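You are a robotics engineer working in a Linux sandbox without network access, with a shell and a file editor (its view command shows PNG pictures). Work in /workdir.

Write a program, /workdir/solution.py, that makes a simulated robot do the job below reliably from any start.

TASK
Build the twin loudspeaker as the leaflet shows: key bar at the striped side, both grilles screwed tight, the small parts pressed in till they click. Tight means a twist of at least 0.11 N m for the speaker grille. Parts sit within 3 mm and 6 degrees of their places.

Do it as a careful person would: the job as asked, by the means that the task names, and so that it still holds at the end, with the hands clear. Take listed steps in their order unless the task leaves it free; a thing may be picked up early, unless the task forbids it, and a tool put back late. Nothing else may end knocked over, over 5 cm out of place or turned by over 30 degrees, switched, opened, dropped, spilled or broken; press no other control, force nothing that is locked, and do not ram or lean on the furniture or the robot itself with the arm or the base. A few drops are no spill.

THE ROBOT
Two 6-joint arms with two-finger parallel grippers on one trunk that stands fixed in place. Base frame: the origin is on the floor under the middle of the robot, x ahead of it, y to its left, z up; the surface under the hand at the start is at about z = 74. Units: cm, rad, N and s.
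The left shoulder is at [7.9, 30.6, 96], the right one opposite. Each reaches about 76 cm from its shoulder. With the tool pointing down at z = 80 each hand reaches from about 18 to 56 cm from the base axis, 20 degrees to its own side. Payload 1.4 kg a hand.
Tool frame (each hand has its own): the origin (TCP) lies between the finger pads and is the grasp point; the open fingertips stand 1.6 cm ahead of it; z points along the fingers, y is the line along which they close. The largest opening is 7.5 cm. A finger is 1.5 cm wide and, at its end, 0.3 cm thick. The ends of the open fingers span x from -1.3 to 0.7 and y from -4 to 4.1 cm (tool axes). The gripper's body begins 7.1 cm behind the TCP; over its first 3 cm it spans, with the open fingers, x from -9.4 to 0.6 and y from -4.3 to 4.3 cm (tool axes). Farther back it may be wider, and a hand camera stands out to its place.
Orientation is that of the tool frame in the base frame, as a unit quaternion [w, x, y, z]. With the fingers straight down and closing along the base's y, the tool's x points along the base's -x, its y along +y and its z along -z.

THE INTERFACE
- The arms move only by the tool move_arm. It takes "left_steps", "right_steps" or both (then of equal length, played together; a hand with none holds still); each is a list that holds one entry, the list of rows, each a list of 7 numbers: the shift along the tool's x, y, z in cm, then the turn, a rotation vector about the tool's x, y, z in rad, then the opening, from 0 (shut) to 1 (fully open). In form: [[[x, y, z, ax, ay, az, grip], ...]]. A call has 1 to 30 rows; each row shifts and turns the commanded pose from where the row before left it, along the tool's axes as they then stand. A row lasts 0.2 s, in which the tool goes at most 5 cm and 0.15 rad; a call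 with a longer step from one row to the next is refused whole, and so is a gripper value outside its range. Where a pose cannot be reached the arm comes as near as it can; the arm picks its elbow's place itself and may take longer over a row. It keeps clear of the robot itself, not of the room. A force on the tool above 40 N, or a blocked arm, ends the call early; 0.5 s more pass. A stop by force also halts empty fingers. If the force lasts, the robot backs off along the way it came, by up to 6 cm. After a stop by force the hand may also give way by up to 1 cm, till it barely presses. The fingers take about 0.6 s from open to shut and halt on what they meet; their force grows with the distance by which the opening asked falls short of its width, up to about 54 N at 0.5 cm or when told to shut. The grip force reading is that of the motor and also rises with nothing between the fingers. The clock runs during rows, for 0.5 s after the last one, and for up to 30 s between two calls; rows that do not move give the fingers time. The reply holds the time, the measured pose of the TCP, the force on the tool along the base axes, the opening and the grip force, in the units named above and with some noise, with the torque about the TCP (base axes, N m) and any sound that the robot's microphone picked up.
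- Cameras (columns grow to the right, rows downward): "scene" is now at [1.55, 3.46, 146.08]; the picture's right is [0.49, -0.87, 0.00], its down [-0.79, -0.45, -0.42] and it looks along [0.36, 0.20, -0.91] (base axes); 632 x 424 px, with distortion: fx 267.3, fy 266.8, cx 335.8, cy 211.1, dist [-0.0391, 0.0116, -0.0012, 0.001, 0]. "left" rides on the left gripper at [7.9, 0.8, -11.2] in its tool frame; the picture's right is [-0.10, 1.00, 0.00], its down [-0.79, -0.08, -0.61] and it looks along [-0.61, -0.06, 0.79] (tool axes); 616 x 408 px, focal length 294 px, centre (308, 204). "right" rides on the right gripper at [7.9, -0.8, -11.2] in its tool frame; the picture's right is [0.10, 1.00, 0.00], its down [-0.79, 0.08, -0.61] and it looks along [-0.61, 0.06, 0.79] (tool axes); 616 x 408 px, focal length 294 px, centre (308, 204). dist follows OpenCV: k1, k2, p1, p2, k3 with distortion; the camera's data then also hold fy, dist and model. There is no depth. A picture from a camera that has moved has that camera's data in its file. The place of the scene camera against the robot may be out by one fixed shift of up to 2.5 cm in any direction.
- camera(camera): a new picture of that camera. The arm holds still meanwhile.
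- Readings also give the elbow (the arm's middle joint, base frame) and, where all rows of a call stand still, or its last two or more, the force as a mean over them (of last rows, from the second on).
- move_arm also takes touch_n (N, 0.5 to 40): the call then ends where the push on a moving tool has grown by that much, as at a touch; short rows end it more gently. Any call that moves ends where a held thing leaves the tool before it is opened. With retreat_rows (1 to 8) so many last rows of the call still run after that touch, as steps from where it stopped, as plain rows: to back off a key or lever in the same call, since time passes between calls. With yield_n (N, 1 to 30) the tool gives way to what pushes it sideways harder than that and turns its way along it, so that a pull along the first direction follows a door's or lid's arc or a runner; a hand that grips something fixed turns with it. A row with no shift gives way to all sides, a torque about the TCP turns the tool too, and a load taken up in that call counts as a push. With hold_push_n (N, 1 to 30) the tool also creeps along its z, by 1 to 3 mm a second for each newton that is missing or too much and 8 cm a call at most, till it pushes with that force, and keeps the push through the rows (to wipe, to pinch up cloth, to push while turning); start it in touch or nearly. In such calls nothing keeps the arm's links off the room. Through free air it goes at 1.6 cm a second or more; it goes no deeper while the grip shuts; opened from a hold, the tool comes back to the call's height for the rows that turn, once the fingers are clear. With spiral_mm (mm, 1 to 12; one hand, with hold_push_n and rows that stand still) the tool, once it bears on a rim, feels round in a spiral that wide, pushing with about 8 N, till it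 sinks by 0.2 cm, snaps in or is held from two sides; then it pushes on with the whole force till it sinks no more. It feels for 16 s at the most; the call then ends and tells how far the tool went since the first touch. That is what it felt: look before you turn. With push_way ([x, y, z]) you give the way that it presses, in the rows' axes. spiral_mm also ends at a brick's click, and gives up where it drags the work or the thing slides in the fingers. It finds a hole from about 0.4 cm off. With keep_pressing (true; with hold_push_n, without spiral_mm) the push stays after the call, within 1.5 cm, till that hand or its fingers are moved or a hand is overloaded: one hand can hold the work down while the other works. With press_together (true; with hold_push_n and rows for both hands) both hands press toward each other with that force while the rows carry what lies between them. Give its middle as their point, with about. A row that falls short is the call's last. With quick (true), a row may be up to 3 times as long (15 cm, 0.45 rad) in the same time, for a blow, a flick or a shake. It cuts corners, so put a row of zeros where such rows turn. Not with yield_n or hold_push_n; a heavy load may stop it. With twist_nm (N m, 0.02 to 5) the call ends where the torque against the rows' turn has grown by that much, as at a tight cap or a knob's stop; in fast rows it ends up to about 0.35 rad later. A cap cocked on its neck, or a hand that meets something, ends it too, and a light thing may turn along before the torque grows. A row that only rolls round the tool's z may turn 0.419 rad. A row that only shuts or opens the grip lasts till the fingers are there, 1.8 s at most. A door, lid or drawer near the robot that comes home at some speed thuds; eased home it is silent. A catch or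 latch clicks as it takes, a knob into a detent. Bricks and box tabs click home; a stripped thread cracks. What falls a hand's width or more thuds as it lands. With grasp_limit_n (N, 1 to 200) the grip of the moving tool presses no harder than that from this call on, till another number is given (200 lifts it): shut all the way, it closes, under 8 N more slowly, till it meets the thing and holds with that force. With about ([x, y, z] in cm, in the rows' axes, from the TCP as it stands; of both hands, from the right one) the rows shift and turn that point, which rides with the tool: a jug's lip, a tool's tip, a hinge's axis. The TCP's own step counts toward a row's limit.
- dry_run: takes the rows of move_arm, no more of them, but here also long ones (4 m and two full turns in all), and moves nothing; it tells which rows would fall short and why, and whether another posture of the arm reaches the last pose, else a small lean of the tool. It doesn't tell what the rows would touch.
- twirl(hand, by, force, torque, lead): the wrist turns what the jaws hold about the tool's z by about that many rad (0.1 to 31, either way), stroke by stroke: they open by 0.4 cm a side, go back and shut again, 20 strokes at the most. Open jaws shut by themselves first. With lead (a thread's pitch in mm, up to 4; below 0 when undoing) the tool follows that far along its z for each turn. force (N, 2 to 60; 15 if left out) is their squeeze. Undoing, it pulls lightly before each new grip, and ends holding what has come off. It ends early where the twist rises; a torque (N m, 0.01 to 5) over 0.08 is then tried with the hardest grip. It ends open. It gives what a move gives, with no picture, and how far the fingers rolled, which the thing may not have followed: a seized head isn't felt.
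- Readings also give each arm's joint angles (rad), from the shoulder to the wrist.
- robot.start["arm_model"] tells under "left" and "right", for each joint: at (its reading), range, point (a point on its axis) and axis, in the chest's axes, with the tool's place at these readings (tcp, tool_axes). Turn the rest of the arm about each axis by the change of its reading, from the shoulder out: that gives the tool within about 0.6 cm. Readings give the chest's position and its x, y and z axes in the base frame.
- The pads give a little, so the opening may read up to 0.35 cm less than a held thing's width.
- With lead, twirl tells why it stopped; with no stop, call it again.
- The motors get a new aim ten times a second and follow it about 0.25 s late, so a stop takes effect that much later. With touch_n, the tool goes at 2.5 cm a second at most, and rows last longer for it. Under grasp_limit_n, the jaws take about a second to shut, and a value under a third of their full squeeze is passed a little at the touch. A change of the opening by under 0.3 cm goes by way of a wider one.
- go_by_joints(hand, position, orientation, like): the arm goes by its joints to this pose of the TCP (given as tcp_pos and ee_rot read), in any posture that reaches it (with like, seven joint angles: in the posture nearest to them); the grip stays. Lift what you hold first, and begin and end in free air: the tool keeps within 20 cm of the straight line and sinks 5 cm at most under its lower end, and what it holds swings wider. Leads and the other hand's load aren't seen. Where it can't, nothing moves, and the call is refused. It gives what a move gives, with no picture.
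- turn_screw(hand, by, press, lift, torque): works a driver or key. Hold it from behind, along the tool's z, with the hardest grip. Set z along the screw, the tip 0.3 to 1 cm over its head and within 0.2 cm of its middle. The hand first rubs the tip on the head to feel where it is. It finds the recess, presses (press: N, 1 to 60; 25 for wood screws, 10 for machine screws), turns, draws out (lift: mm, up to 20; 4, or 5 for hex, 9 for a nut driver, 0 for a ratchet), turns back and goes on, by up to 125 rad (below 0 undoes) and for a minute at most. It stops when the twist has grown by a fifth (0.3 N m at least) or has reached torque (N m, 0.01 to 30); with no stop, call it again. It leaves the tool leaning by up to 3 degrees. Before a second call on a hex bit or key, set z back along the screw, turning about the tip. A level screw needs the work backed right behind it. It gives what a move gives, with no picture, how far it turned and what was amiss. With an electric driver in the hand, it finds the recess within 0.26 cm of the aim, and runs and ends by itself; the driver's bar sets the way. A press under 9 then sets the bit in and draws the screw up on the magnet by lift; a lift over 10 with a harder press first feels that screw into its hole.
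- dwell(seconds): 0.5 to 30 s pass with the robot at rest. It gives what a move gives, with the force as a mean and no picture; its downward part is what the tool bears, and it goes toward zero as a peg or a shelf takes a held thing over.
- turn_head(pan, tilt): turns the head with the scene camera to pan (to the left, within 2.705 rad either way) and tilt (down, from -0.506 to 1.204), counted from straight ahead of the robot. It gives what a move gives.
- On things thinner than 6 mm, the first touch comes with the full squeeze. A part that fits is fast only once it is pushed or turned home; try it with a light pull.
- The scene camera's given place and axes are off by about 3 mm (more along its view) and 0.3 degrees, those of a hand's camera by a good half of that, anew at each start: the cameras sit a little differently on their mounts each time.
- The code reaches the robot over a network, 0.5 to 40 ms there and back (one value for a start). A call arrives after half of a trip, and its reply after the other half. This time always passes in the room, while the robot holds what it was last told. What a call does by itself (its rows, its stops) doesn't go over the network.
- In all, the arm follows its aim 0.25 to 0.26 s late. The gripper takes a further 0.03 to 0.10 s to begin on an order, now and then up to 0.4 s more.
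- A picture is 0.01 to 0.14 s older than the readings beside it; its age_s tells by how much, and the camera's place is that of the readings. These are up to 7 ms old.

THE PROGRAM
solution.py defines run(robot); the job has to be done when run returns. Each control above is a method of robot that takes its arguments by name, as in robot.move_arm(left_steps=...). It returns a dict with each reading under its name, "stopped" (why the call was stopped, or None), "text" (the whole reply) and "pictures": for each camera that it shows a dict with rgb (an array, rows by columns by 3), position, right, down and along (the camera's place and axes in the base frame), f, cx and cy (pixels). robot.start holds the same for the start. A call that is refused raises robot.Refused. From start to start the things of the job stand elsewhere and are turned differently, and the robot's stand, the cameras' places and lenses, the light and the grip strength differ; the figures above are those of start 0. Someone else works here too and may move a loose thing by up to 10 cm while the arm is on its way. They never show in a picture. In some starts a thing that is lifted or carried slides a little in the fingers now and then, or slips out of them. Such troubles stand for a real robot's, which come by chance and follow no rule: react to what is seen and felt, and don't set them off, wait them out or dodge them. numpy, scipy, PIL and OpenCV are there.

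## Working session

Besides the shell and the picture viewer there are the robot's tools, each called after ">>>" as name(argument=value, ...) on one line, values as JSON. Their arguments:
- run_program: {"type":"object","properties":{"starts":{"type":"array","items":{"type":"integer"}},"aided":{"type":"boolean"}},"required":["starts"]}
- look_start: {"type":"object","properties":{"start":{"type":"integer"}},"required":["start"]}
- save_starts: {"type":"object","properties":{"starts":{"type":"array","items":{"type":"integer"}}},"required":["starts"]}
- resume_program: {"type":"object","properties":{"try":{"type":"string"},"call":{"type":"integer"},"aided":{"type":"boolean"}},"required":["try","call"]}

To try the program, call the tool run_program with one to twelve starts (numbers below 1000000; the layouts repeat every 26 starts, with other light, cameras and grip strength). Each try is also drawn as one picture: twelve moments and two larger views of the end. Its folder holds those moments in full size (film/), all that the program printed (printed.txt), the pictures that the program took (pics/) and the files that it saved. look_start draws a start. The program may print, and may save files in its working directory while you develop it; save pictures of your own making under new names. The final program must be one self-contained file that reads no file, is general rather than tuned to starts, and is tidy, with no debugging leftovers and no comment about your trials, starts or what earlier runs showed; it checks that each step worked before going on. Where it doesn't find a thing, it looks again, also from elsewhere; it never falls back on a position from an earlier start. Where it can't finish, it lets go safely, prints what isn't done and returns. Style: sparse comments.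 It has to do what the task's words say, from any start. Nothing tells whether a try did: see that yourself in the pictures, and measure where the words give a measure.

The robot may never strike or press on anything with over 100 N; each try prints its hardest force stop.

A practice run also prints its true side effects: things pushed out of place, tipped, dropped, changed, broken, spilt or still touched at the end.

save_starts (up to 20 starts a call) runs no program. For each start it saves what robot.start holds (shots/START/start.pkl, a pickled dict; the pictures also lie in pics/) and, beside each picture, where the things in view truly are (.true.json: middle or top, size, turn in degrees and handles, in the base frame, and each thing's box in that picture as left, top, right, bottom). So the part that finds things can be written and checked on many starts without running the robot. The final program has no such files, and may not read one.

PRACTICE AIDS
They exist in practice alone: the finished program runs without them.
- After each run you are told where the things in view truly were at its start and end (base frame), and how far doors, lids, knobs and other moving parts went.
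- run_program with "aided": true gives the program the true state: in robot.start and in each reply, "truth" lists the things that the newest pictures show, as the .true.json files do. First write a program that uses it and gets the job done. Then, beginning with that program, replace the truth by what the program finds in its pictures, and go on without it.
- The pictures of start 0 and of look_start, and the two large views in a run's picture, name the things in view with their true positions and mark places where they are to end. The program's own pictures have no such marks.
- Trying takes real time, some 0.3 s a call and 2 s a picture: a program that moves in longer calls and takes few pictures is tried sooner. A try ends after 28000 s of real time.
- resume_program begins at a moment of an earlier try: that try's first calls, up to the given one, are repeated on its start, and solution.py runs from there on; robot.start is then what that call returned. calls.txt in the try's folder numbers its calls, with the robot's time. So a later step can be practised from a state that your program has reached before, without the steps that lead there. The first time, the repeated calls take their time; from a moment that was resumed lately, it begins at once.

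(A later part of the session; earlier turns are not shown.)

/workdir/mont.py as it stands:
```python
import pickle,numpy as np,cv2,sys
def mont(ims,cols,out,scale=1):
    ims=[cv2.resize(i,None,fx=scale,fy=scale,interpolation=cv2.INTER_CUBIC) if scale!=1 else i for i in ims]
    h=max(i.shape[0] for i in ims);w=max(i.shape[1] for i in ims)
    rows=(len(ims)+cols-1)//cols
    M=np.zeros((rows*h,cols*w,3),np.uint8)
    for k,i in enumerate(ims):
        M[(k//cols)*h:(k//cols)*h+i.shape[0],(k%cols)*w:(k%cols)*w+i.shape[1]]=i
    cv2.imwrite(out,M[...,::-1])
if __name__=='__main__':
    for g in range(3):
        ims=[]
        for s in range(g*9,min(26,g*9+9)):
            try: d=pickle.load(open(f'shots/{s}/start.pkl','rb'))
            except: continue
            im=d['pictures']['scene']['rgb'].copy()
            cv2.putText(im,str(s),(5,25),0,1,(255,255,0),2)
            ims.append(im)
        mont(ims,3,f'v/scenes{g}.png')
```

```bash
cd /workdir && for s in 9 12 18 22; do echo "=== $s"; grep -n -E "^cam|FAR|cost|shift|grip miss|stopped|now |TRUTH|Lost:|Trouble:|set down" runs/042_start$s/printed.txt | cut -c1-220 | head -50; done; cat dev/dbg.py
```

```text
=== 9
24:cam 1 2.37 pitch 70.7 tip 5.49 [-0.5  0.6  1.6]
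25:cam 2 1.90 pitch 70.4 tip 4.96 [ 0.3 -0.4  1.6]
26:cam 3 1.79 pitch 70.3 tip 4.82 [-2.3  0.7  5.3]
27:cam 4 1.77 pitch 70.3 tip 4.80 [-3.5  0.7  5.8]
28:cam 5 1.75 pitch 70.3 tip 4.79 [-4.9 -0.4  8. ]
29:cam 6 1.74 pitch 70.3 tip 4.78 [-4.4 -0.2  9.4]
30:cam 7 1.74 pitch 70.3 tip 4.77 [-6.1  0.5 11.2]
31:cam 8 1.71 pitch 70.4 tip 4.77 [-8.   0.6 14.7]
32:cam 9 1.70 pitch 70.4 tip 4.76 [-7.8  0.8 15.9]
33:cam 10 1.66 pitch 70.4 tip 4.73 [-9.1  1.4 18.2]
34:cam 11 1.66 pitch 70.4 tip 4.72 [-10.5   1.   19. ]
35:FAR driver at 77.1, -9.1 74.08091716740275 81
36:cost 13.258617406832355 (np.float64(9.284199948446158), True, np.float64(4.124756315404582))
37:shift driver at 77.1, -9.1 right pitch 61 [ 50. -34.  74.] tilt 0
38:  grip miss [ 0.12 -1.02 -0.78]  width 0.0 of 4.124756315404582 2.4 91
45:<run_path>.Lost: driver at 77.1, -9.1
76:TRUTH [('speaker ', [35.2, 3.6, 75.5], -30.0, 0), ('speaker ', [80.2, -9.7, 75.5], -147.0, 0)]
=== 12
31:cam 1 2.20 pitch 71.0 tip 5.43 [-0.6  0.2  1.9]
32:cam 2 1.85 pitch 70.5 tip 4.96 [-0.5  0.8  1.8]
33:cam 3 1.79 pitch 70.8 tip 4.96 [-2.6  1.9  5.6]
34:cam 4 1.78 pitch 70.8 tip 4.97 [-2.7  2.   5.5]
35:cam 5 1.78 pitch 70.8 tip 4.97 [-3.3  2.   7.4]
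36:cam 6 1.74 pitch 70.9 tip 4.96 [-3.6  2.5  9.6]
37:cam 7 1.73 pitch 71.0 tip 4.95 [-4.6  2.8 11.7]
38:cam 8 1.70 pitch 70.9 tip 4.91 [-5.1  3.4 13.8]
39:cam 9 1.69 pitch 71.0 tip 4.92 [-6.5  4.2 16.3]
40:cam 10 1.67 pitch 71.0 tip 4.90 [-7.3  5.9 17.7]
41:cam 11 1.66 pitch 71.0 tip 4.89 [-7.6  4.7 18.3]
42:FAR radio at 77.5, -34.2 71.58459064134276 86
43:cost 10.552036179769797 (np.float64(7.8809113106759305), True, np.float64(2.696768279005542))
44:shift radio at 77.5, -34.2 right pitch 57 [ 42. -52.  74.] tilt 0
45:  grip miss [-1.01 -0.1   0.21]  width 0.0 of 2.696768279005542 30.7 101
52:<run_path>.Lost: radio at 77.5, -34.2
57:TRUTH [('radio mo', [82.0, -34.0, 74.6], 138.0, 37)]
=== 18
73:cam 1 2.29 pitch 70.4 tip 5.55 [-1.3  0.   2.3]
74:cam 2 1.97 pitch 70.6 tip 5.28 [ 0.  -0.7  2. ]
75:cam 3 1.69 pitch 70.3 tip 4.92 [-1.4 -0.7  2.2]
76:cam 4 1.61 pitch 70.5 tip 4.88 [-1.8  0.4  3.1]
77:cam 5 1.61 pitch 70.5 tip 4.87 [-2.8  0.6  5. ]
78:cam 6 1.57 pitch 70.7 tip 4.90 [-3.9  0.1  6.5]
79:cam 7 1.57 pitch 70.7 tip 4.90 [-4.  -0.9 10. ]
80:cam 8 1.56 pitch 70.7 tip 4.88 [-5.4  1.  11.2]
81:cam 9 1.52 pitch 71.2 tip 4.97 [-5.4  0.5 13.2]
82:cam 10 1.48 pitch 71.2 tip 4.93 [-7.8 -1.7 15.8]
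83:cam 11 1.46 pitch 71.2 tip 4.91 [-9.3 -0.9 17.6]
84:FAR pad at 76.4, 41.0 71.27953806077973 173
85:cost 6.66605779761986 (np.float64(3.652621779157287), True, np.float64(5.486723664477702))
86:shift pad at 76.4, 41.0 left pitch 56 [48. 48. 74.] tilt 0
93:<run_path>.Lost: pad at 76.4, 41.0
95:  #180 move_arm stopped in row 3 (left hand): the force on the tool passed its limit at 40 N (the readings are from after the stop); the commanded pose is now the measured one
96:  #182 go_by_joints stopped (left hand): the force on the tool passed its limit at 40 N (the readings are from after the stop); the commanded pose is now the measured one
97:  #183 move_arm stopped in row 6 (left hand): the force on the tool passed its limit at 40 N (the readings are from after the stop); the commanded pose is now the measured one
100:    c,g,p=W.staging(t);print('cost',c,g and (g.cost,g.rough,g.width));W.shift(t,g,p)
102:  File "solution.py", line 2893, in shift
113:<run_path>.Lost: pad at 76.4, 41.0
133:    raise Trouble("the %s arm was stopped on its way" % arm.side)
134:<run_path>.Trouble: the left arm was stopped on its way
=== 22
33:cam 1 2.27 pitch 70.6 tip 5.36 [-2.3  0.2  2. ]
34:cam 2 1.95 pitch 70.5 tip 5.03 [0.1 0.8 2.3]
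35:cam 3 1.72 pitch 70.3 tip 4.75 [-2.  -0.1  3. ]
36:cam 4 1.68 pitch 70.3 tip 4.71 [-4.3  1.3  5.1]
37:cam 5 1.67 pitch 70.3 tip 4.69 [-2.2  0.2  5.3]
38:cam 6 1.64 pitch 71.0 tip 4.83 [-3.2  0.6  8. ]
39:cam 7 1.61 pitch 71.0 tip 4.81 [-4.6  0.1  9.8]
40:cam 8 1.58 pitch 71.0 tip 4.78 [-6.9  0.1 11.4]
41:cam 9 1.54 pitch 71.0 tip 4.74 [-7.6  1.2 13.4]
42:cam 10 1.48 pitch 71.0 tip 4.68 [-7.9  0.7 17.6]
43:cam 11 1.48 pitch 71.0 tip 4.68 [-8.7 -0.1 17.5]
44:FAR rivet at 70.9, -2.9 70.3713221905241 105
45:cost 4.2829355717441775 (np.float64(2.0177268262051378), False, 1.4)
46:shift rivet at 70.9, -2.9 right pitch 52 [36.  2. 74.] tilt 0
47:  grip miss [-11.07   0.08  -3.52]Traceback (most recent call last):
53:<run_path>.Lost: rivet at 70.9, -2.8
121:TRUTH [('push riv', [71.7, -1.9, 75.0], -148.0, 0), ('push riv', [49.7, -29.7, 75.0], 58.0, 0), ('push riv', [43.7, -31.1, 75.0], -43.0, 0), ('push riv', [48.0, -24.6, 75.0], -85.0, 0)]
122:FAR pad at 74.5, 37.1 68.88767743178923 193
123:cost 5.276471076434349 (np.float64(2.7212338983736983), True, np.float64(5.4610963532697205))
124:shift pad at 74.5, 37.1 left pitch 54 [40. 56. 74.] tilt 0
131:<run_path>.Lost: pad at 74.5, 37.1
138:TRUTH [('damping ', [74.7, 38.0, 75.0], 129.0, 0), ('damping ', [37.3, 35.7, 75.0], 52.0, 0)]

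import pickle,time,traceback,os
np.set_printoptions(precision=2,suppress=True,linewidth=190)
say=print
NAME={'push rivet':'rivet','speaker grille':'grille','speaker driver':'driver','bass tube':'tube','radio module':'radio','amplifier board':'amplifier','tweeter':'tweeter','red button':'red','yellow button':'yellow','white button':'white','damping pad':'pad','battery pack':'battery','speaker case':'case','baffle plate':'baffle','volume knob':'knob'}
class Spy:
    def __init__(s,robot,n=0): s.r=robot;s.n=n;s.start=robot.start;s.Refused=robot.Refused;s.log=[];s.truth=robot.start.get('truth',[]);s.W=None
    def __getattr__(s,k):
        f=getattr(s.r,k)
        def g(**kw):
            flush();s.n+=1;r=f(**kw)
            if 'truth' in r: s.truth=r['truth']
            if k!='camera':
                lines=[l for l in r['text'].split('\n') if l.strip() and not l.startswith(('clock','left_','right_','chest','head pan','truth','stops so far')) and 'joints allow' not in l]
                if lines: print('  #%d'%s.n,k,' | '.join(lines)[:400])
                s.log.append((s.n,k,{a:b for a,b in kw.items() if 'steps' not in a},{a:b for a,b in r.items() if a not in('pictures','text','truth')}))
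            return r
        return g
    def __getstate__(s): return {'n':s.n}
    def __setstate__(s,d): s.__dict__.update(d)
VIEWS=[];AIMS=[]
_view=Arm.view
def _v(self,pic=None):
    flush();v=_view(self,pic);VIEWS.append((self.robot.n,v,self.belief));return v
Arm.view=_v
_play=Arm.play
def _p(self,path,*a,**k):
    flush();ok=_play(self,path,*a,**k);AIMS.append((self.robot.n,self.side,ok,self.aim.copy(),self.q.copy(),self.bias.copy(),self.force.copy(),np.array(self.reply[self.side+'_ft_torque'])));return ok
Arm.play=_p
_rs=Arm.resync
def _r(self,q):
    a=self.q.copy();_rs(self,q);AIMS.append((self.robot.n,self.side,2,self.aim.copy(),self.q.copy(),self.bias.copy(),self.force.copy(),np.array(self.reply[self.side+'_ft_torque'])))
Arm.resync=_r
def flush():
    while VIEWS:
        n,v,B=VIEWS.pop();k=1.5
        pickle.dump(dict(cam=(v.cam.p,v.cam.R),blind=np.packbits(v.blind),rgb=cv2.imencode('.png',v.rgb)[1],f=v.f,c=v.c,dist=v.dist,side=getattr(v.owner,'side','head'),
            things=[(t.name,t.pose.p,t.pose.R,t.sure,t.fitted,isinstance(t.parent,Arm)) for t in B.things]),open('v%04d.pkl'%n,'wb'))
        im=cv2.resize((255*(v.rgb/255.)**.75).astype(np.uint8),None,fx=k,fy=k,interpolation=cv2.INTER_CUBIC)
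        for t in B.things:
            if t.name=='leaflet' or norm(t.centre-v.cam.p)>42: continue
            for u in v.outline(t.shape,t.pose,[(o.shape,o.pose,-.012) for o in B.things if o is not t and o.name in('case','baffle') and norm(o.centre-t.centre)<25])[1][::2]:
                cv2.circle(im,tuple(np.rint(((u+.5)*k-.5)*8).astype(int)),5,(255,0,255) if t.sure else (255,140,0),-1,cv2.LINE_AA,3)
        im=im[:450][::-1,::-1].copy();cv2.putText(im,str(n),(5,20),0,.7,(255,255,0),2)
        cv2.imwrite('o%04d.jpg'%n,im[...,::-1],[1,88])
def compare(W,truth,names=None):
    out=[]
    for t in truth:
        n=NAME.get(t['name'],t['name']);c=[u for u in W.things if u.name==n]
        if names and n not in names: continue
        if not c: out.append(n+' none');continue
        def mid(u): H=u.kind.hull;return u.pose((H.min(0)+H.max(0))/2)
        u=min(c,key=lambda u:norm(mid(u)-t['centre']));per=u.kind.period
        out.append('%s %s%s'%(n[:4],np.round((mid(u)-t['centre'])*10).astype(int),' %.0f'%np.degrees(wrap(u.pose.yaw-np.radians(t['yaw']),per)) if per else ''))
    return '; '.join(out)
import io
class Pk(pickle.Pickler):
    def persistent_id(s,o):
        if isinstance(o,Spy): return ('robot',)
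        if isinstance(o,Kind): return ('kind',[k for k in KINDS if KINDS[k] is o][0])
        if isinstance(o,Shape): return ('seated',[k for k in SEATED if SEATED[k] is o][0]) if any(o is s for s in SEATED.values()) else ('shape',[k for k in KINDS if KINDS[k].shape is o][0])
        if isinstance(o,type) and o.__name__ in globals() and globals()[o.__name__] is o and o.__module__ not in('scipy.spatial.transform._rotation',): return ('class',o.__name__)
        if isinstance(o,dict) and 'pictures' in o: return ('reply',{k:v for k,v in o.items() if k not in('pictures','truth')})
def load(path,robot):
    class Up(pickle.Unpickler):
        def persistent_load(s,p):
            return robot if p[0]=='robot' else KINDS[p[1]] if p[0]=='kind' else SEATED[(p+('baffle',))[1]] if p[0]=='seated' else KINDS[p[1]].shape if p[0]=='shape' else globals()[p[1]] if p[0]=='class' else p[1]
    robot.n=int(path.split('_')[-1][:-4]);W=Up(open(path,'rb')).load()
    if int(path.split('runs/')[1][:3])<35:
        for a in W.arms: a.told=[]
    for a in W.arms: a.__dict__.setdefault('adrift',False);a.__dict__.setdefault('hold',None);a.__dict__.setdefault('clicks',0);a.__dict__.setdefault('drag',np.zeros(6))
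    W.__dict__.setdefault('failed_grips',[]);W.__dict__.setdefault('wary',True)
    for t in W.things:
        for k,v in dict(lead=0.,home=t.local,turned=0.,twists=[],looks=[],guesses=[]).items(): t.__dict__.setdefault(k,v)
    for t in W.things: t.__dict__.setdefault('clicked',False);t.__dict__.setdefault('astray',False)
    W.__dict__.setdefault('unseen',np.full(len(CELLS),.2));W.arms[0].body,W.arms[0].room=body_points('left');W.arms[1].body,W.arms[1].room=body_points('right')
    return W
def save(W,tag):
    flush();r=W.robot
    for t in W.things: t.looks,t.guesses=[],[]
    pickle.dump(AIMS,open('aims.pkl','wb'));Pk(open('state_%d.pkl'%r.n,'wb')).dump(W);print('== state',tag,'after call',r.n,'real %.0f s, cpu %.0f'%(time.time()-T0,time.process_time()))
T0=time.time()
```

```bash
cd /workdir && cat src/c_hand.py src/f_arm.py
```

```text
# ---------------------------------------------------------------- the hand

OPEN = 7.5
TIP = 1.58


def finger_shape(width):
    """The outlines of both fingers as their own camera sees them."""
    S = Shape(0.14).pen(1, DARK)
    outer = [(0.593, 0.31, 1.4), (0.593, 0.782, -1.2), (0.593, 2.041, -4.2)]
    inner = [(-4.483, 0.189, -3), (-2.554, 0.088, -0.6), (-1.704, 0.046, 0.4), (-0.777, 0.013, 1.2)]
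    for s in (1, -1):
        for line in (outer, inner, [(0.593, 0.24, 1.503), (0.593, 0.02, 1.503)]):
            P = ((np.array(line) + [0, width / 2, 0]) * [1, s, 1])[::-s]
            for a, b in zip(P, P[1:]):
                S.line(a, b, 0.01)
    return S


def gripper_mask(view, mount, width):
    """The pixels of a hand camera that its own gripper covers."""
    mask = np.zeros((view.h, view.w), np.uint8)
    mask[284:] = 1
    tip = [(0.6, 0, 1.5), (0.6, 0.28, 1.5), (-0.4, 0, 1.55), (-0.4, 0.28, 1.55)]
    mid = [(0.6, 0.1, -1.2), (0.6, 0.78, -1.2), (-1.68, 0.05, 0.4), (-3.05, 0.12, -1.2)]
    root = [(0.6, 2.3, -4.8), (0.6, 2.65, -5.5), (0.6, 2.65, -7), (0.6, 0.3, -5.5), (-6.6, 0.3, -5.5)]
    for s in (1, -1):
        for part in (tip + mid, mid + root):
            pts = (np.array(part) + [0, width / 2, 0]) * [1, s, 1]
            cv2.fillConvexPoly(mask, cv2.convexHull(np.rint(view.lens(mount.inv(pts))).astype(np.int32)), 1)
    return cv2.dilate(mask, np.ones((3, 3), np.uint8)) > 0


def finger_back(z):
    return np.interp(z, [-7, -5.5, 0.4, 1.2, TIP], [-7.2, -6.6, -1.7, -0.8, -0.45])


def pinch(P):
    """Where closing fingers first meet points given in the tool's frame, or None."""
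    P = P[(P[:, 2] < TIP - 0.08) & (P[:, 0] < 0.55) & (P[:, 0] > finger_back(P[:, 2])) & (np.abs(P[:, 1]) < OPEN / 2)]
    return np.array([P[y > y.max() - 0.04].mean(0) for y in (P[:, 1], -P[:, 1])]) if len(P) else None


def finger_surface():
    pts = []
    for i, z in enumerate(np.r_[np.arange(TIP, -3, -0.22), -3.3, -3.8, -4.3, -4.8, -5.4, -6]):
        back, thick = finger_back(z), np.interp(z, [-5.5, -1.2, TIP], [2.6, 0.78, 0.28])
        xs = np.linspace(back, 0.6, 2 if i % 3 else int(min(2.5 + (0.6 - back) / 0.8, 6)))
        pts += [(x, thick, z) for x in xs] + [(x, 0, z) for x in (back, 0.6)]
    return np.array(pts)


FINGER = finger_surface()


def finger_points(width):
    one = FINGER + [0, width / 2, 0]
    return np.r_[one, one * [1, -1, 1]]


def body_points(side):
    """Points of the gripper's body, wrist and camera, and how much room each needs around it."""
    body = [(x, y, -7.1) for x in (-9.4, -7, -4.5, -2, 0.7) for y in (-5.5, -3.3, -1.1, 1.1, 3.3, 5.5)]
    body += [(x, y, -10.2) for x in (-9.4, 0.7) for y in (-5.5, 0, 5.5)]
    wrist = [(-4.4, 0, z) for z in (-14, -18, -22, -26)]
    lens = cam_mount(side)([(x, y, z) for x in (-1.2, 1.2) for y in (-1.2, 1.2) for z in (-2.4, 0)])
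    return np.r_[body, wrist, lens, [(2, 0, -13), (5, 0, -12.6)]], np.r_[[0.5] * 36, [5] * 4, [0.1] * 8, 1.2, 1.2]


# ---------------------------------------------------------------- an arm

MOUNT, ZERO, GIVE, STAND, SLACK, WANDER = slice(0, 6), slice(6, 12), slice(12, 18), slice(18, 23), slice(23, 29), slice(29, 35)
WANDER_SIGMA = np.radians([0.07, 0.07, 0.1, 0.12, 0.08, 0.12])
BACKLASH = np.radians([0.125, 0.01, 0.01, 0.02, 0.05, 0.03])
STIFFNESS = np.array([80.0, 80, 80, 10, 10, 10])
SMOOTH = [1, 3, 4]


class Trouble(Exception):
    """A step can't be done as planned."""


class Lost(Exception):
    """A thing isn't where it was thought to be."""


class Arm:
    """Tracks the aim that the robot holds, and models where the hand truly is for a joint reading."""

    def __init__(self, robot, side, belief):
        self.robot, self.side, self.belief = robot, side, belief
        self.at = belief.block(np.r_[0.15, 0.15, 0.18, [0.0025] * 3, 0.016, 0.022, 0.016, 0.05, 0.035, 0.05, 0, 0.003, 0.004, 0.012, 0.012, 0.012,
                                     [0.3] * 3, 0.015, 0.02, 0.35 * BACKLASH, WANDER_SIGMA])
        self.x[SLACK], self.x[GIVE] = BACKLASH, [0, 0.002, 0.002, 0.011, 0.011, 0.011]
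        self.q, self.slack, self.bias, self.drag, self.load = None, np.zeros(6), np.zeros(6), np.zeros(6), 0.0
        self.grip, self.held, self.hold, self.told, self.adrift, self.clicks = 1.0, None, None, [], True, 0
        self.note(robot.start)
        self.aim = self.q.copy()
        self.body, self.room = body_points(side)

    @property
    def x(self):
        return self.belief.x[self.at]

    @property
    def mount(self):
        return cam_mount(self.side).nudged(self.x[MOUNT])

    @property
    def tool(self):
        return self.model(self.q)[0]

    pose = tool

    def errors(self):
        return self.belief.rows((self.at, self.model(self.q)[1]))

    def points(self, width=None, load=None):
        """Points of the hand, and of a load in the tool's frame, with the room that each needs."""
        more = finger_points(self.width if width is None else width)
        if load is not None:
            more = np.r_[more, load]
        return np.r_[self.body, more], np.r_[self.room, np.zeros(len(more))]

    def doubt(self):
        return np.sqrt(np.linalg.eigvalsh(self.belief.spread(self.errors()[:3]))[-1])

    def torques(self, q):
        pts, axes, tool = chain(self.side, q)
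        spots = [(pts[1] + pts[2]) / 2, (pts[2] + pts[3]) / 2, (pts[3] + pts[4]) / 2,
                 tool([-4.4, 0, -15]), tool([-4, 0, -9]), tool.p]
        mass = np.triu(np.ones((6, 6)), -1) * [1.3, 1.0, 0.45, 0.4, 0.7, self.load]
        lever = mass @ spots - mass.sum(1)[:, None] * pts
        return 0.0981 * (lever[:, 0] * axes[:, 1] - lever[:, 1] * axes[:, 0])

    def stand(self):
        x, p = self.x[STAND], shoulder(self.side)
        return Pose(p + x[:3], rotm([x[3], x[4], 0])) @ Pose(-p)

    def bent(self, q):
        x = self.x
        return x[ZERO] + x[GIVE] * self.torques(q) - x[SLACK] * self.slack + x[WANDER]

    def model(self, q):
        """The tool's true pose, and how it changes with the arm's errors."""
        pts, axes, tool = chain(self.side, q + self.bent(q))
        J = np.vstack([np.cross(axes, tool.p - pts).T, axes.T])
        A = np.c_[np.zeros((6, 6)), J, J * self.torques(q), carried(pts[0], tool.p)[:, :5], -J * self.slack, J]
        return self.stand() @ tool, A

    def joints(self, pose, margin=0.03):
        """The readings at which the tool truly has this pose, or None."""
        true = ik(self.side, self.stand().inv @ pose)
        if true is None:
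            return None
        q = true - self.bent(true - self.x[ZERO])
        return q if np.all(q > Q_LO + margin) and np.all(q < Q_HI - margin) and q[2] > BEND + 0.1 + 2 * margin else None

    def note(self, reply):
        q = np.delete(reply[self.side + "_joint angles"], 2)
        self.read = Pose(reply[self.side + "_tcp_pos"],
                         Rotation.from_quat(np.roll(reply[self.side + "_ee_rot"], -1)).as_matrix())
        J = jacobian(self.side, q)
        noise = np.diag(np.square([8, 8, 8, 0.7, 0.7, 0.7]))
        self.moved(q + J.T @ np.linalg.solve(J @ J.T + noise, self.read.minus(fk(self.side, q))))
        self.width, self.force = reply[self.side + "_gripper_width"], np.array(reply[self.side + "_force"])
        self.reply, self.twist = reply, reply[self.side + "_ft_torque"][2]
        sounds = " ".join(line for line in reply["text"].split("\n") if line.startswith("heard"))
        self.clicks += sounds.count("snap") + sounds.count("click") - sounds.count("pop")

    def moved(self, q):
        if self.q is not None:
            step = q - self.q
            self.slack = np.clip(self.slack + step / BACKLASH, -1, 1)
            at = slice(self.at.start + WANDER.start, self.at.stop)
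            self.belief.fade(at, np.exp(-norm(step) / 0.5 - 0.03 * min(norm(step) / 0.005, 1)), WANDER_SIGMA)
        self.q = q

    def view(self, pic=None):
        """A picture of the hand's camera, placed as the model has it."""
        view = View(pic or self.robot.camera(camera=self.side)["pictures"][self.side])
        read = view.told @ cam_mount(self.side).inv
        self.told.append(self.read.minus(read))
        read = read.nudged(np.median(self.told, 0))
        J = jacobian(self.side, self.q)
        self.moved(self.q + J.T @ np.linalg.solve(J @ J.T + np.eye(6) * 0.01, read.minus(fk(self.side, self.q))))
        view.blind, view.owner = gripper_mask(view, self.mount, self.width), self
        self.place_camera(view)
        return view

    def place_camera(self, view):
        tool, A = self.model(self.q)
        view.cam = tool @ self.mount
        A = carried(tool.p, view.cam.p) @ A
        A[:, MOUNT] = np.kron(np.eye(2), tool.R)
        view.errors = self.at, A

    def find_fingers(self, view):
        """Learn how the camera sits on the hand from where it sees the fingers."""
        blind, view.blind, view.cam = view.blind, np.zeros_like(view.blind), self.mount
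        view.blind[284:] = True
        G = self.belief.rows((slice(self.at.start, self.at.start + 6), -carried(view.cam.p, np.zeros(3))))
        S = self.belief.spread(G) + np.diag(np.square([0.015, 0.008, 0.015, 0.001, 0.001, 0.001]))
        fit = seek(view, finger_shape(self.width), Pose(), np.linalg.inv(S), 11, reaches=(4, 3, 2, 1.5, 1.5))
        if fit.match > 0.6:
            self.belief.learn(G, S, fit.pose.minus(Pose()), fit.info)
        view.blind = gripper_mask(view, self.mount, self.width)
        self.place_camera(view)
        return fit.match > 0.6

    def friction(self, q):
        """How far each joint trails its aim."""
        t = np.abs(self.torques(q))
        return np.radians([0.15, 0.1 + 0.068 * t[1], 0.07 + 0.045 * t[2], 0.22 + 0.1 * t[3], 0.3, 0.24]) * (1 + self.drag)

    def spring(self, q, force, point):
        """How far each joint's aim must lie ahead for a point of the tool to exert a force."""
        pts, axes, tool = chain(self.side, q + self.bent(q))
        return np.cross(axes, tool(point) - pts) @ force / 100 / STIFFNESS

    def neutral(self, q):
        """The aim at which the joints rest at q without help from their friction."""
        if self.held is None:
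            return q + self.bias
        return q + self.bias + self.spring(q, 9.81 * self.load * UP, self.held.local(self.held.kind.centre))

    def row(self, a, b, grip):
        step = a.inv @ b
        return [*map(float, step.p), *map(float, rotv(step.R)), float(grip)]

    def send(self, rows, **options):
        """Play rows. Tells whether the robot's aim has followed them all."""
        self.note(self.robot.move_arm(**{self.side + "_steps": [rows]}, **options))
        short = self.reply["stopped"] or "out of reach" in self.reply["text"]
        if short:
            self.aim = self.q.copy()
            self.adrift |= "is now the measured one" not in self.reply["text"]
        if self.held and self.width < max(self.hold.width - 0.6, 0.6 * self.hold.width):
            raise Lost(self.unload(None))
        return not short

    def unload(self, host):
        thing, self.held, self.hold, self.load = self.held, None, None, 0.0
        thing.attach(host)
        return thing

    def play(self, path, speed=1.0, rest=0, **options):
        """Lead the aim through joint positions. Tells whether it got to the last one."""
        path = [np.clip(q, np.maximum(Q_LO + 0.01, [-9, -9, BEND + 0.08, -9, -9, -9]), Q_HI - 0.01) for q in path]
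        rows, pose = [], fk(self.side, self.aim)
        for a, b in zip([self.aim] + path, path):
            v = jacobian(self.side, (a + b) / 2) @ (b - a)
            pace = min(speed, np.interp(min(a[2], b[2]) - BEND, [0.3, 0.7], [0.2, 1]))
            n = int(max(norm(v[:3]) / 4.9, norm(v[3:]) / 0.147, abs(b[2] - a[2]) / 0.2) / pace) + 1
            while True:
                poses = [pose] + [fk(self.side, a + (b - a) * (i + 1) / n) for i in range(n)]
                leg = np.array([self.row(p, r, self.grip) for p, r in zip(poses, poses[1:])])
                if norm(leg[:, :3]).max() < 4.95 * speed and norm(leg[:, 3:6]).max() < 0.149:
                    break
                n += 1
            rows, pose = rows + leg.tolist(), poses[-1]
        rows += [self.row(pose, pose, self.grip)] * rest
        if not all(self.send(rows[i:i + 30], **options) for i in range(0, len(rows), 30)):
            return False
        self.aim = path[-1]
        return True

    def resync(self, q):
        """In free air: give the robot its aim anew. The rows' sum drifts, and some stops leave it unknown."""
        pose = fk(self.side, q)
        try:
            self.note(self.robot.go_by_joints(hand=self.side, position=pose.p.tolist(), like=np.insert(q, 2, 0).tolist(),
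                                              orientation=np.roll(Rotation.from_matrix(pose.R).as_quat(), 1).tolist()))
        except self.robot.Refused:
            return
        self.aim, self.adrift = q, bool(self.reply["stopped"])

    def lead(self, path, **options):
        """Like play, for readings to be reached: the aim runs ahead of them by the joints' friction."""
        aims, way = [], np.clip((self.aim - self.neutral(self.q)) / self.friction(self.q), -1, 1)
        for a, b in zip([self.q] + path, path):
            way = np.clip(way + (b - a) / np.radians(0.1), -1, 1) * (np.abs(b - a) > np.radians(0.03))
            aims.append(self.neutral(b) + way * self.friction(b))
        return self.play(aims, **options)

    def line(self, goal, start=None, step=1.5):
        """Readings along a straight way of the tool, or None."""
        start = start or self.tool
        d = goal.minus(start)
        n = int(max(norm(d[:3]) / step, norm(d[3:]) / 0.14)) + 1
        path = [self.joints(start.nudged(d * (i + 1) / n), 0.0) for i in range(n)]
        return None if any(q is None for q in path) else path

    def poised(self, step):
        """The aim at which the joints are about to take this step, and the others rest."""
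        lag, way = self.aim - self.neutral(self.q), np.sign(step)
        play = self.friction(self.q)
        return self.neutral(self.q) + np.where(step == 0, 0.3 * np.clip(lag, -play, play), way * np.clip(lag * way, play, 2.5 * play))

    def leverage(self, q, point):
        tool, A = self.model(q)
        return carried(tool.p, tool(point)) @ A[:, ZERO]

    def settle(self, goal, within, tries=8, point=(0, 0, 0), turn=0.012):
        """Creep till a point of the tool is within so much of its place. Small errors are left to the wrist."""
        weight = 1 / np.r_[np.zeros(3) + within, np.zeros(3) + turn]
        for left in range(tries, -1, -1):
            miss = np.r_[goal(point) - self.tool(point), goal.minus(self.tool)[3:]] * weight
            if np.abs(miss).max() < 1 or not left:
                break
            step, before = self.fewest_joints(self.leverage(self.q, point) * weight[:, None], miss), self.q
            if not self.play([self.poised(step) + step]):
                raise Trouble("the %s arm was stopped" % self.side)
            way, play = np.sign(step), self.friction(self.q)
            more = np.clip((self.aim - self.neutral(self.q)) / play - way, -0.6, 0.6) * ((self.q - before) * way > 0.002)
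            self.bias = np.clip(self.bias + 0.08 * more * play, -0.5 * play, 0.5 * play)
            self.drag = np.clip(self.drag + 0.12 * more * way, -0.4, 0.8)
        return np.abs(miss).max()

    @staticmethod
    def fewest_joints(J, miss):
        """The step that removes most of the miss, given that each joint that moves lands a little off."""
        scatter = norm(J, 0) * np.radians([0.09, 0.12, 0.3, 0.13, 0.12, 0.12])
        best = np.inf, None
        for n in range(1, 64):
            use = np.array([n >> j & 1 for j in range(6)], bool)
            step = np.zeros(6)
            step[use] = np.linalg.solve(J[:, use].T @ J[:, use] + np.eye(use.sum()) / 0.04 ** 2, J[:, use].T @ miss)
            cost = norm(miss - J @ step) ** 2 + 0.5 * (scatter[use] ** 2).sum()
            if cost < best[0]:
                best = cost, step
        return best[1]

    def glide(self, shift, point):
        """A short straight move of a point of the tool. The elbow, which sticks and jerks, stays out of it."""
        n = int(norm(shift) / 0.3) + 1
        steps = np.zeros((n + 1, 6))
        for i in range(n):
            steps[i + 1] = steps[i]
            steps[i + 1, SMOOTH] += np.linalg.solve(self.leverage(self.q + steps[i], point)[:3, SMOOTH], shift / n)
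        steps *= np.abs(steps[-1]) > np.radians(0.06)
        return self.play(list(self.poised(steps[-1]) + steps))

    def bear(self, force, point):
        """In touch with something: press straight down on it with so many newtons."""
        ahead = self.spring(self.q, -force * UP, point)
        aim = self.neutral(self.q) + ahead + 0.5 * np.clip(ahead, -self.friction(self.q), self.friction(self.q))
        return self.play(list(np.linspace(self.aim, aim, 5)[1:]), rest=1)

    def set_grip(self, width, rest=1, **options):
        self.grip = float(np.clip(width / OPEN, 0, 1))
        return self.send([[0.0] * 6 + [self.grip]] * rest, **options)
```

```bash
cd /workdir && cat src/j_motion.py
```

```text
# ---------------------------------------------------------------- getting about

PARK = np.array([-1.5, -0.2, 1.6, 1.4, PI / 2, 0])
CELLS = np.array([(x, y, TABLE + 0.8) for x in np.arange(18, 86, 3.0) for y in np.arange(-90, 91, 3.0)])


def stance(azimuth, pitch):
    """The tool's axes with the fingers leaning by pitch toward azimuth."""
    return rz(azimuth) @ ry(-pitch) @ DOWN


def bearing(arm, point):
    d = point - shoulder(arm.side)
    return np.arctan2(d[1], d[0]), norm(d[:2])


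class Motion(Sight):
    def __init__(self, robot):
        super().__init__(robot)
        self.dice, self.wary = np.random.default_rng(0), False
        self.unparked, self.unseen, self.failed_grips = set(self.arms), np.ones(len(CELLS)), []

    def obstacles(self, *skip):
        return [(t.shape, t.pose.inv, t.centre, t.kind.radius, t.pose(t.kind.hull)[:, 2].max())
                for t in self.things if t not in skip and not isinstance(t.parent, Arm)]

    @staticmethod
    def clearance(P, room, obstacles, far=3.0, table=True):
        out = min(far, (P[:, 2] - room).min() - TABLE if table else far)
        if (P[:, 0] - room).min() < 17.6 + far:
            out = min(out, (TRUNK.distance(P) - room).min() - 0.8)
        low = P[:, 2] - room
        for shape, inverse, centre, radius, top in obstacles:
            k = np.flatnonzero(low < top + out)
            k = k[norm(P[k] - centre) - room[k] < radius + out]
            if len(k):
                out = min(out, (shape.distance(inverse(P[k])) - room[k]).min())
        return out

    def carried_points(self, arm):
        return arm.points(max(arm.width, arm.grip * OPEN), None if arm.held is None else arm.held.local(arm.held.kind.skin))

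    @staticmethod
    def raised(arm, q, height):
        pose = arm.model(q)[0]
        inward = unit((shoulder(arm.side) - pose.p) * [1, 1, 0])
        for back in (0, 0.3, 0.7, 1.2):
            higher = arm.joints(pose.shifted(height * (UP + back * inward)), 0.0)
            if higher is not None:
                return higher
        return q - [0, height / 50, 0, 0, 0, 0]

    def route(self, arm, goal):
        """Readings that lead straight up, across in free air, and straight down to goal."""
        pts, room = self.carried_points(arm)
        obstacles, want = self.obstacles(), 2.2 + 1.5 * arm.doubt()

        def free(qs):
            return self.clearance(np.concatenate([arm.model(q)[0](pts[::2]) for q in qs]), np.tile(room[::2], len(qs)),
                                  obstacles, want + 1)

        def ladder(q, extra):
            steps = [q]
            while len(steps) < 10 and (free(steps[-1:]) < want + 0.3 or extra > 0):
                extra -= 1.5 * (free(steps[-1:]) >= want + 0.3)
                steps.append(self.raised(arm, q, 1.5 * len(steps)))
            return steps

        best = -np.inf, None
        for extra, fold in ((0, 0), (1.5, 0), (3, 0), (6, 0), (3, 0.5), (6, 0.5), (9, 0), (6, 1)):
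            up, down = ladder(arm.q, extra), ladder(goal, extra)
            across = [up[-1], down[-1]]
            if fold:
                tucked = [q + fold * np.r_[0, PARK[1:4] - q[1:4], 0, 0] for q in across]
                across[1:1] = tucked
            gap = min(free(np.linspace(a, b, 2 + int(norm(b - a) / 0.06))) for a, b in zip(across, across[1:]))
            if gap > best[0]:
                best = gap, up[1:] + across[1:-1] + down[::-1]
            if gap > want:
                break
        return best[1]

    def rise(self, arm, height=2.5):
        arm.lead([self.raised(arm, arm.q, h) for h in np.linspace(0, height, 4)[1:]], speed=0.4)

    def travel(self, arm, goal, exact=False, speed=0.8):
        q = arm.joints(goal, 0.0) if isinstance(goal, Pose) else goal
        if q is None:
            raise Trouble("out of reach")
        for other in self.arms:
            if other is not arm and other in self.unparked and goal is not PARK:
                self.park(other)
        self.unparked.add(arm)
        for _ in range(2):
            if arm.adrift or norm(arm.aim - arm.q) > 0.05:
                self.rise(arm, 3)
                arm.resync(arm.q)
            if arm.lead(self.route(arm, q), speed=speed):
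                return arm.resync(arm.aim) if exact else None
            arm.adrift = True
        raise Trouble("the %s arm was stopped on its way" % arm.side)

    def park(self, arm):
        if arm in self.unparked:
            self.travel(arm, PARK)
            self.unparked.discard(arm)

    def viewpoint(self, arm, point, azimuth, pitch, distance, row=130):
        R, mount = stance(azimuth, pitch), arm.mount
        return Pose(point - distance * unit(R @ mount.R @ [0, (row - 204) / 294, 1]) - R @ mount.p, R)

    def can_look(self, arm, pose, obstacles):
        pts, room = self.carried_points(arm)
        need = 1.5 + 2 * arm.doubt()
        return arm.joints(pose, 0.08) is not None and self.clearance(pose(pts), room, obstacles, need + 1) > need

    def hiding(self, eye, point, but=None):
        """The share of a spot that things hide from eye, or more than all of it behind the robot's trunk."""
        rim = point + circle(0, 0, 0.8, 0, 6)
        behind = [t.shape.hides(t.pose.inv(rim), t.pose.inv(eye), 0.15) for t in self.things
                  if t is not but and 1 < norm(t.centre - point) < 18 + t.kind.radius]
        return np.any(behind + [np.zeros(6)], 0).mean() + 2 * TRUNK.hides(rim, eye, 0.4).any()

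    def look_at(self, point, distance=24, avoid=(), thing=None, slant=0.15):
        """A hand camera's view of point, from another side than those in avoid, or None."""
        obstacles, options = self.obstacles(), []
        for arm in self.arms:
            azimuth, reach = bearing(arm, point)
            for turn in (0, 0.4, -0.4, 0.9, -0.9, 1.5, -1.5):
                for pitch in (0.15, -0.15, 0.4, 0.65):
                    for far in (1, 1.25, 1.55):
                        pose = self.viewpoint(arm, point, azimuth + turn, pitch, distance * far)
                        eye = pose(arm.mount.p)
                        same = sum(np.exp(-(norm(unit(eye - point) - unit(e - point)) / 0.35) ** 2) for e in avoid)
                        cost = 0.2 * abs(turn) + abs(pitch - slant) + 2 * (far - 1) + 2 * same + reach / 40
                        options.append((cost + 0.5 * (arm not in self.unparked), arm, pose, eye))
        best = np.inf, None, None
        for cost, arm, pose, eye in sorted(options, key=lambda o: o[0]):
            if cost < best[0] and self.can_look(arm, pose, obstacles):
                stretch = max(BEND + 0.7 - arm.joints(pose)[2], 0)
                best = min(best, (cost + 3 * self.hiding(eye, point, thing) + 2 * stretch, arm, pose), key=lambda o: o[0])
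        if best[1] is not None:
            self.travel(best[1], best[2])
            return best[1].view()

    def orient(self, view, thing):
        """Observe a nearly symmetric thing, and weigh up which way round it stands."""
        others, pose = self.covers(view, thing.centre, thing.kind.radius, thing), thing.local
        fits = []
        for turn in (0, PI):
            thing.local = pose @ Pose(R=rz(turn))
            fits.append(thing.sight(view, others))
        flip = int(fits[1].match > fits[0].match)
        best, half = fits[flip], Pose(R=rz(PI))
        thing.local = pose @ half if flip and best.good else pose
        if best.good:
            other = track(view, thing.shape, best.pose @ half, prior_info([0.05] * 3 + [0.005] * 3), others, (2, 1.5, 1.5))
            lead = (best.match - other.match) * best.count + (1 - 2 * flip) * thing.lead
            thing.accept(view, best)
            thing.local = thing.local @ half if lead < 0 else thing.local
            thing.lead, thing.sure = abs(lead), abs(lead) > 50
        return best.good

    def calibrate(self, arm, looks):
        """Learn the arm's errors by looking at the large things from many postures."""
        good = 0
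        for _ in range(looks + 6):
            targets = [t for t in self.things if t.name in ("case", "baffle", "rack")]
            obstacles, best = self.obstacles(), (-np.inf, None)
            for _ in range(150):
                thing = targets[self.dice.integers(len(targets))]
                first = arm.doubt() > 0.8
                point = thing.centre + [*self.dice.uniform(-3, 3, 2) * (not first), 1]
                turn, pitch = self.dice.uniform([-1.6, -0.25], [1.6, 0.7]) * (0.5 if first else 1)
                pose = self.viewpoint(arm, point, bearing(arm, point)[0] + turn, pitch, self.dice.uniform(20, 32) + 10 * first, 115)
                q = arm.joints(pose, 0.1)
                if q is not None and self.can_look(arm, pose, obstacles):
                    S = self.belief.spread(self.belief.rows((arm.at, arm.model(q)[1])) * np.c_[[1, 1, 1, 15, 15, 15]])
                    gain = (1 if first else np.trace(S)) * (0.4 if thing.name == "rack" else 1 if thing.sure else 2) \
                        / norm(pose(arm.mount.p) - point)
                    best = max(best, (gain * self.dice.uniform(0.7, 1), pose), key=lambda o: o[0])
            if best[1] is None:
                break
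            self.travel(arm, best[1])
            good += self.see_large(arm.view())
            if good >= looks:
                return True
        return False

    @staticmethod
    def in_sight(view, P, things, margin):
        seen = view.clear(view.project(P), margin) & ~TRUNK.hides(P, view.cam.p, 0.5)
        for t in things:
            if t.name in LARGE:
                seen &= ~t.shape.hides(t.pose.inv(P), t.pose.inv(view.cam.p), 0.5)
        return seen

    def share_seen(self, view, thing):
        pose = thing.pose
        P = pose(thing.kind.skin)
        if view.cam.inv(P)[:, 2].min() < 2:
            return 0.0
        seen = view.clear(view.project(P), 2)
        for shape, at, grow in self.covers(view, thing.centre, thing.kind.radius, thing):
            seen &= ~shape.hides(at.inv(P), at.inv(view.cam.p), -0.03)
        return seen.mean()

    def see_large(self, view):
        """Observe the case, baffle and rack as far as they show. Tells whether one was found."""
        found = False
        shown = [(self.share_seen(view, t), t) for t in self.things if t.name in ("case", "baffle", "rack")]
        for share, thing in sorted(shown, key=lambda s: -s[0] / norm(s[1].centre - view.cam.p)):
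            if share > 0.4 and norm(thing.centre - view.cam.p) < 55:
                if thing.kind.period > PI and not thing.sure:
                    found |= self.orient(view, thing)
                else:
                    good = self.observe(view, thing).good or share > 0.6 and self.follow(view, thing)
                    thing.astray = not good and (thing.astray or share > 0.8)
                    found |= good
        return found

    def follow(self, view, thing):
        """Observe a large thing that may have been pushed a little, with what is built into it."""
        root, kept = lineage(thing)[0], self.belief.P.copy()
        root.stir(1.2, 0.06)
        if self.observe(view, thing, 0.55).good:
            return True
        self.belief.P = kept
        return False

    def scan(self, view, within=36):
        """Bring the list up to date with all that a close view shows."""
        self.see_large(view)
        near = np.flatnonzero((norm(CELLS - view.cam.p) < within) & (view.cam.inv(CELLS)[:, 2] > 5))
        self.unseen[near[self.in_sight(view, CELLS[near], self.things, 12)]] *= 0.2
        known, doubtful = [], []
        for t in list(self.things):
            plain = t.name in SMALL and t.parent is None and norm(t.centre - view.cam.p) < within \
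                and self.share_seen(view, t) > 0.85
            (doubtful if plain and not (t.sure and self.confirm(view, t)) else known).append(t)
        for guess in self.find_small(view, known, within + 4):
            twins = [t for t in self.things if t.name in SMALL and t.parent is None and norm(t.centre - guess.centre) < 1.3
                     or t in doubtful and t.name == guess.name and norm(t.centre - guess.centre) < 3]
            if not any(t not in doubtful for t in twins):
                self.rethink(view, known, twins, [guess] + guess.rivals)
        for t in doubtful:
            if t in self.things:
                self.rethink(view, known, [t], [])

    def rethink(self, view, known, twins, guesses):
        """Put in place of doubtful things what best explains this view and the last ones of their spot."""
        guesses = guesses + [g for t in twins for g in t.guesses]
        for t in twins:
            self.forget(t)
        if not guesses:
            return
        look = view, view.blind | self.taken(view, known, 2), self.covers(view, guesses[0].centre, 3, among=known)
        looks = [look for t in twins for look in t.looks][-2:] + [look]
        trials = weigh(looks, guesses)
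        trial, best = trials[0], trials[0][-1]
        rivals = [t for t in trials if not t[-1].like(best)]
        margin = evidence(trial) - max([0] + [evidence(t) for t in rivals])
        match = sum(g.support for g in trial) / max(sum(g.fit.count for g in trial), 1)
        say("  rethink", best.name, best.centre[:2], "%.0f" % np.degrees(best.pose.tilt), len(looks), "m%.2f margin %.0f of %.0f" % (match, margin, evidence(trial)), ["%.2f/%.2f" % (g.match, g.share) for g in trial], [(t[-1].name, round(np.degrees(t[-1].pose.tilt))) for t in rivals[:1]])
        if match > 0.4 and best.match > 0.3 and any(g.plain(0.15) for g in trial):
            thing = self.note_down(view, best.name, best.pose, 0.15)
            if len(looks) == 1:
                sure = best.seen > 0.8 and match > 0.6 and best.plain(0.3) and best.pose.tilt < 0.01 and margin > 10 and not self.wary
            else:
                sure = match > 0.47 and any(g.plain(0.3) and g.seen > 0.6 for g in trial) and (margin > 10 or len(looks) > 2)
            thing.sure = sure and self.observe(view, thing, 0.35).good
            if not thing.sure:
                thing.looks, thing.guesses = looks, [max(t, key=lambda g: g.match) for t in [trial] + rivals[:5]]

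    def confirm(self, view, thing):
        """Observe a thing, if its edges are plain, or faint and its colours are there."""
        fit = thing.sight(view, self.covers(view, thing.centre, thing.kind.radius, thing), 0.42 if thing.pose.tilt < 0.01 else 0.33)
        if fit.good and not (thing.sure and fit.match > 0.54):
            self.colours(view)
            guess = Patch.around(view, view.blind, thing.name, fit.pose).judge(thing.name, fit.pose)
            guess.match = fit.match
            fit.good = guess.plain(0.15)
        if fit.good:
            thing.accept(view, fit)
        return fit.good

    def survey(self, pan=0.0):
        for arm in self.arms:
            self.park(arm)
        self.robot.turn_head(pan=pan, tilt=1.0)
        view = self.head.view()
        if self.table is None:
            self.find_table(view)
        if not self.named("leaflet"):
            self.find_leaflet(view)
        self.find_large(view)
        for guess in self.find_small(view, list(self.things), 150, topple=False):
            if guess.match > 0.3 and min(bearing(arm, guess.pose.p)[1] for arm in self.arms) < 80:
                self.note_down(view, guess.name, guess.pose, 0.3)
        return view

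    def inspect(self, distance=26):
        """Have a close look at each thing that isn't known for sure."""
        eyes = []
        for _ in range(60):
            todo = [t for t in self.things if t.name in SMALL and not t.sure]
            if not todo:
                return
            side = -1 if self.arms[1] in self.unparked else 1
            thing = max(todo, key=lambda t: side * t.centre[1])
            spot = thing.centre
            before = [eye for at, eye in eyes if norm(at - spot) < 2]
            near = [t.centre for t in todo if norm(t.centre - spot) < 12 and not before and not thing.looks and distance > 20]
            view = len(before) < 4 and self.look_at(np.mean(near + [spot], 0), 19 if thing.looks else distance,
                                                    before + [look[0].cam.p for look in thing.looks], thing, 0.15 + 0.4 * (len(thing.looks) == 1))
            if view:
                eyes.append((spot, view.cam.p))
                self.scan(view)
            else:
                self.forget(thing)
```

```bash
cd /workdir && cat ov.py; for s in 9 12 18 22; do echo == $s; ls runs/042_start$s/*.jpg 2>/dev/null | tail -30 | xargs -n1 basename | tr '\n' ' '; echo; done; sed -n 84,96p runs/042_start18/printed.txt | cut -c1-200; sed -n 170,186p runs/042_start18/calls.txt | cut -c1-200
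```

```text
import sys,glob,cv2,numpy as np
from mont import mont
d=glob.glob('runs/'+sys.argv[1])[0]
fs=[]
for a in sys.argv[2:]:
    if '-' in a:
        lo,hi=map(int,a.split('-'));fs+=[f for f in sorted(glob.glob(d+'/o*.jpg')) if lo<=int(f[-8:-4])<=hi]
    else: fs.append(d+'/o%04d.jpg'%int(a))
ims=[cv2.imread(f)[...,::-1] for f in fs]
n=len(ims);cols=1 if n==1 else 2 if n<=6 else 3
mont(ims,cols,'v/a.png',1 if n<=6 else 0.7)
print(n)
== 9
o0090.jpg o0097.jpg o0103.jpg o0110.jpg o0117.jpg o0121.jpg o0124.jpg o0126.jpg o0129.jpg o0131.jpg o0133.jpg o0135.jpg o0137.jpg o0139.jpg o0141.jpg o0143.jpg o0146.jpg o0150.jpg o0152.jpg o0154.jpg o0156.jpg o0158.jpg o0160.jpg o0162.jpg o0164.jpg o0166.jpg o0168.jpg o0170.jpg o0172.jpg o0174.jpg 
== 12
o0018.jpg o0020.jpg o0022.jpg o0024.jpg o0028.jpg o0030.jpg o0032.jpg o0034.jpg o0036.jpg o0038.jpg o0042.jpg o0044.jpg o0046.jpg o0048.jpg o0050.jpg o0052.jpg o0054.jpg o0058.jpg o0060.jpg o0062.jpg o0064.jpg o0066.jpg o0068.jpg o0071.jpg o0090.jpg o0100.jpg o0105.jpg o0107.jpg o0110.jpg o0112.jpg 
== 18
o0079.jpg o0084.jpg o0086.jpg o0089.jpg o0092.jpg o0097.jpg o0099.jpg o0102.jpg o0105.jpg o0110.jpg o0112.jpg o0115.jpg o0118.jpg o0120.jpg o0122.jpg o0125.jpg o0127.jpg o0130.jpg o0132.jpg o0134.jpg o0136.jpg o0139.jpg o0141.jpg o0145.jpg o0147.jpg o0149.jpg o0152.jpg o0154.jpg o0157.jpg o0178.jpg 
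== 22
o0138.jpg o0140.jpg o0142.jpg o0144.jpg o0146.jpg o0148.jpg o0152.jpg o0154.jpg o0156.jpg o0158.jpg o0160.jpg o0162.jpg o0164.jpg o0169.jpg o0171.jpg o0173.jpg o0175.jpg o0177.jpg o0179.jpg o0181.jpg o0183.jpg o0187.jpg o0189.jpg o0191.jpg o0193.jpg o0196.jpg o0199.jpg o0201.jpg o0203.jpg o0205.jpg 
FAR pad at 76.4, 41.0 71.27953806077973 173
cost 6.66605779761986 (np.float64(3.652621779157287), True, np.float64(5.486723664477702))
shift pad at 76.4, 41.0 left pitch 56 [48. 48. 74.] tilt 0
Traceback (most recent call last):
  File "solution.py", line 2288, in grasp
    self.recognise(view, thing)
    ~~~~~~~~~~~~~~^^^^^^^^^^^^^
  File "solution.py", line 2269, in recognise
    raise Lost(thing)
<run_path>.Lost: pad at 76.4, 41.0
search ['pad'] [75.  42.  74.8] 4.92
  #180 move_arm stopped in row 3 (left hand): the force on the tool passed its limit at 40 N (the readings are from after the stop); the commanded pose is now the measured one
  #182 go_by_joints stopped (left hand): the force on the tool passed its limit at 40 N (the readings are from after the stop); the commanded pose is now the measured one
170 461.4 s move_arm
171 462.4 s move_arm
172 463.3 s move_arm
173 464.8 s move_arm
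174 470.8 s move_arm
175 477.4 s move_arm
176 480.1 s move_arm
177 480.8 s go_by_joints
178 480.8 s camera
179 483.1 s move_arm
180 484.1 s move_arm
181 486.1 s move_arm
182 486.7 s go_by_joints
183 488.4 s move_arm
```

```bash
cd /workdir && python - <<'E'
import glob,cv2,numpy as np
from mont import mont
fs=['042_start9/o0090','042_start12/o0100','042_start18/o0178','042_start22/o0196']
import os
print([sorted(int(f[-8:-4]) for f in glob.glob('runs/042_start%d/o*.jpg'%s) if lo<=int(f[-8:-4])<=hi) for s,lo,hi in ((9,80,100),(12,86,105),(22,105,125))])
ims=[cv2.imread('runs/'+f+'.jpg')[...,::-1] for f in fs]
mont(ims,2,'v/a.png',1)
E
```

```text
[[84, 88, 90, 97], [90, 100, 105], [108, 118]]
```

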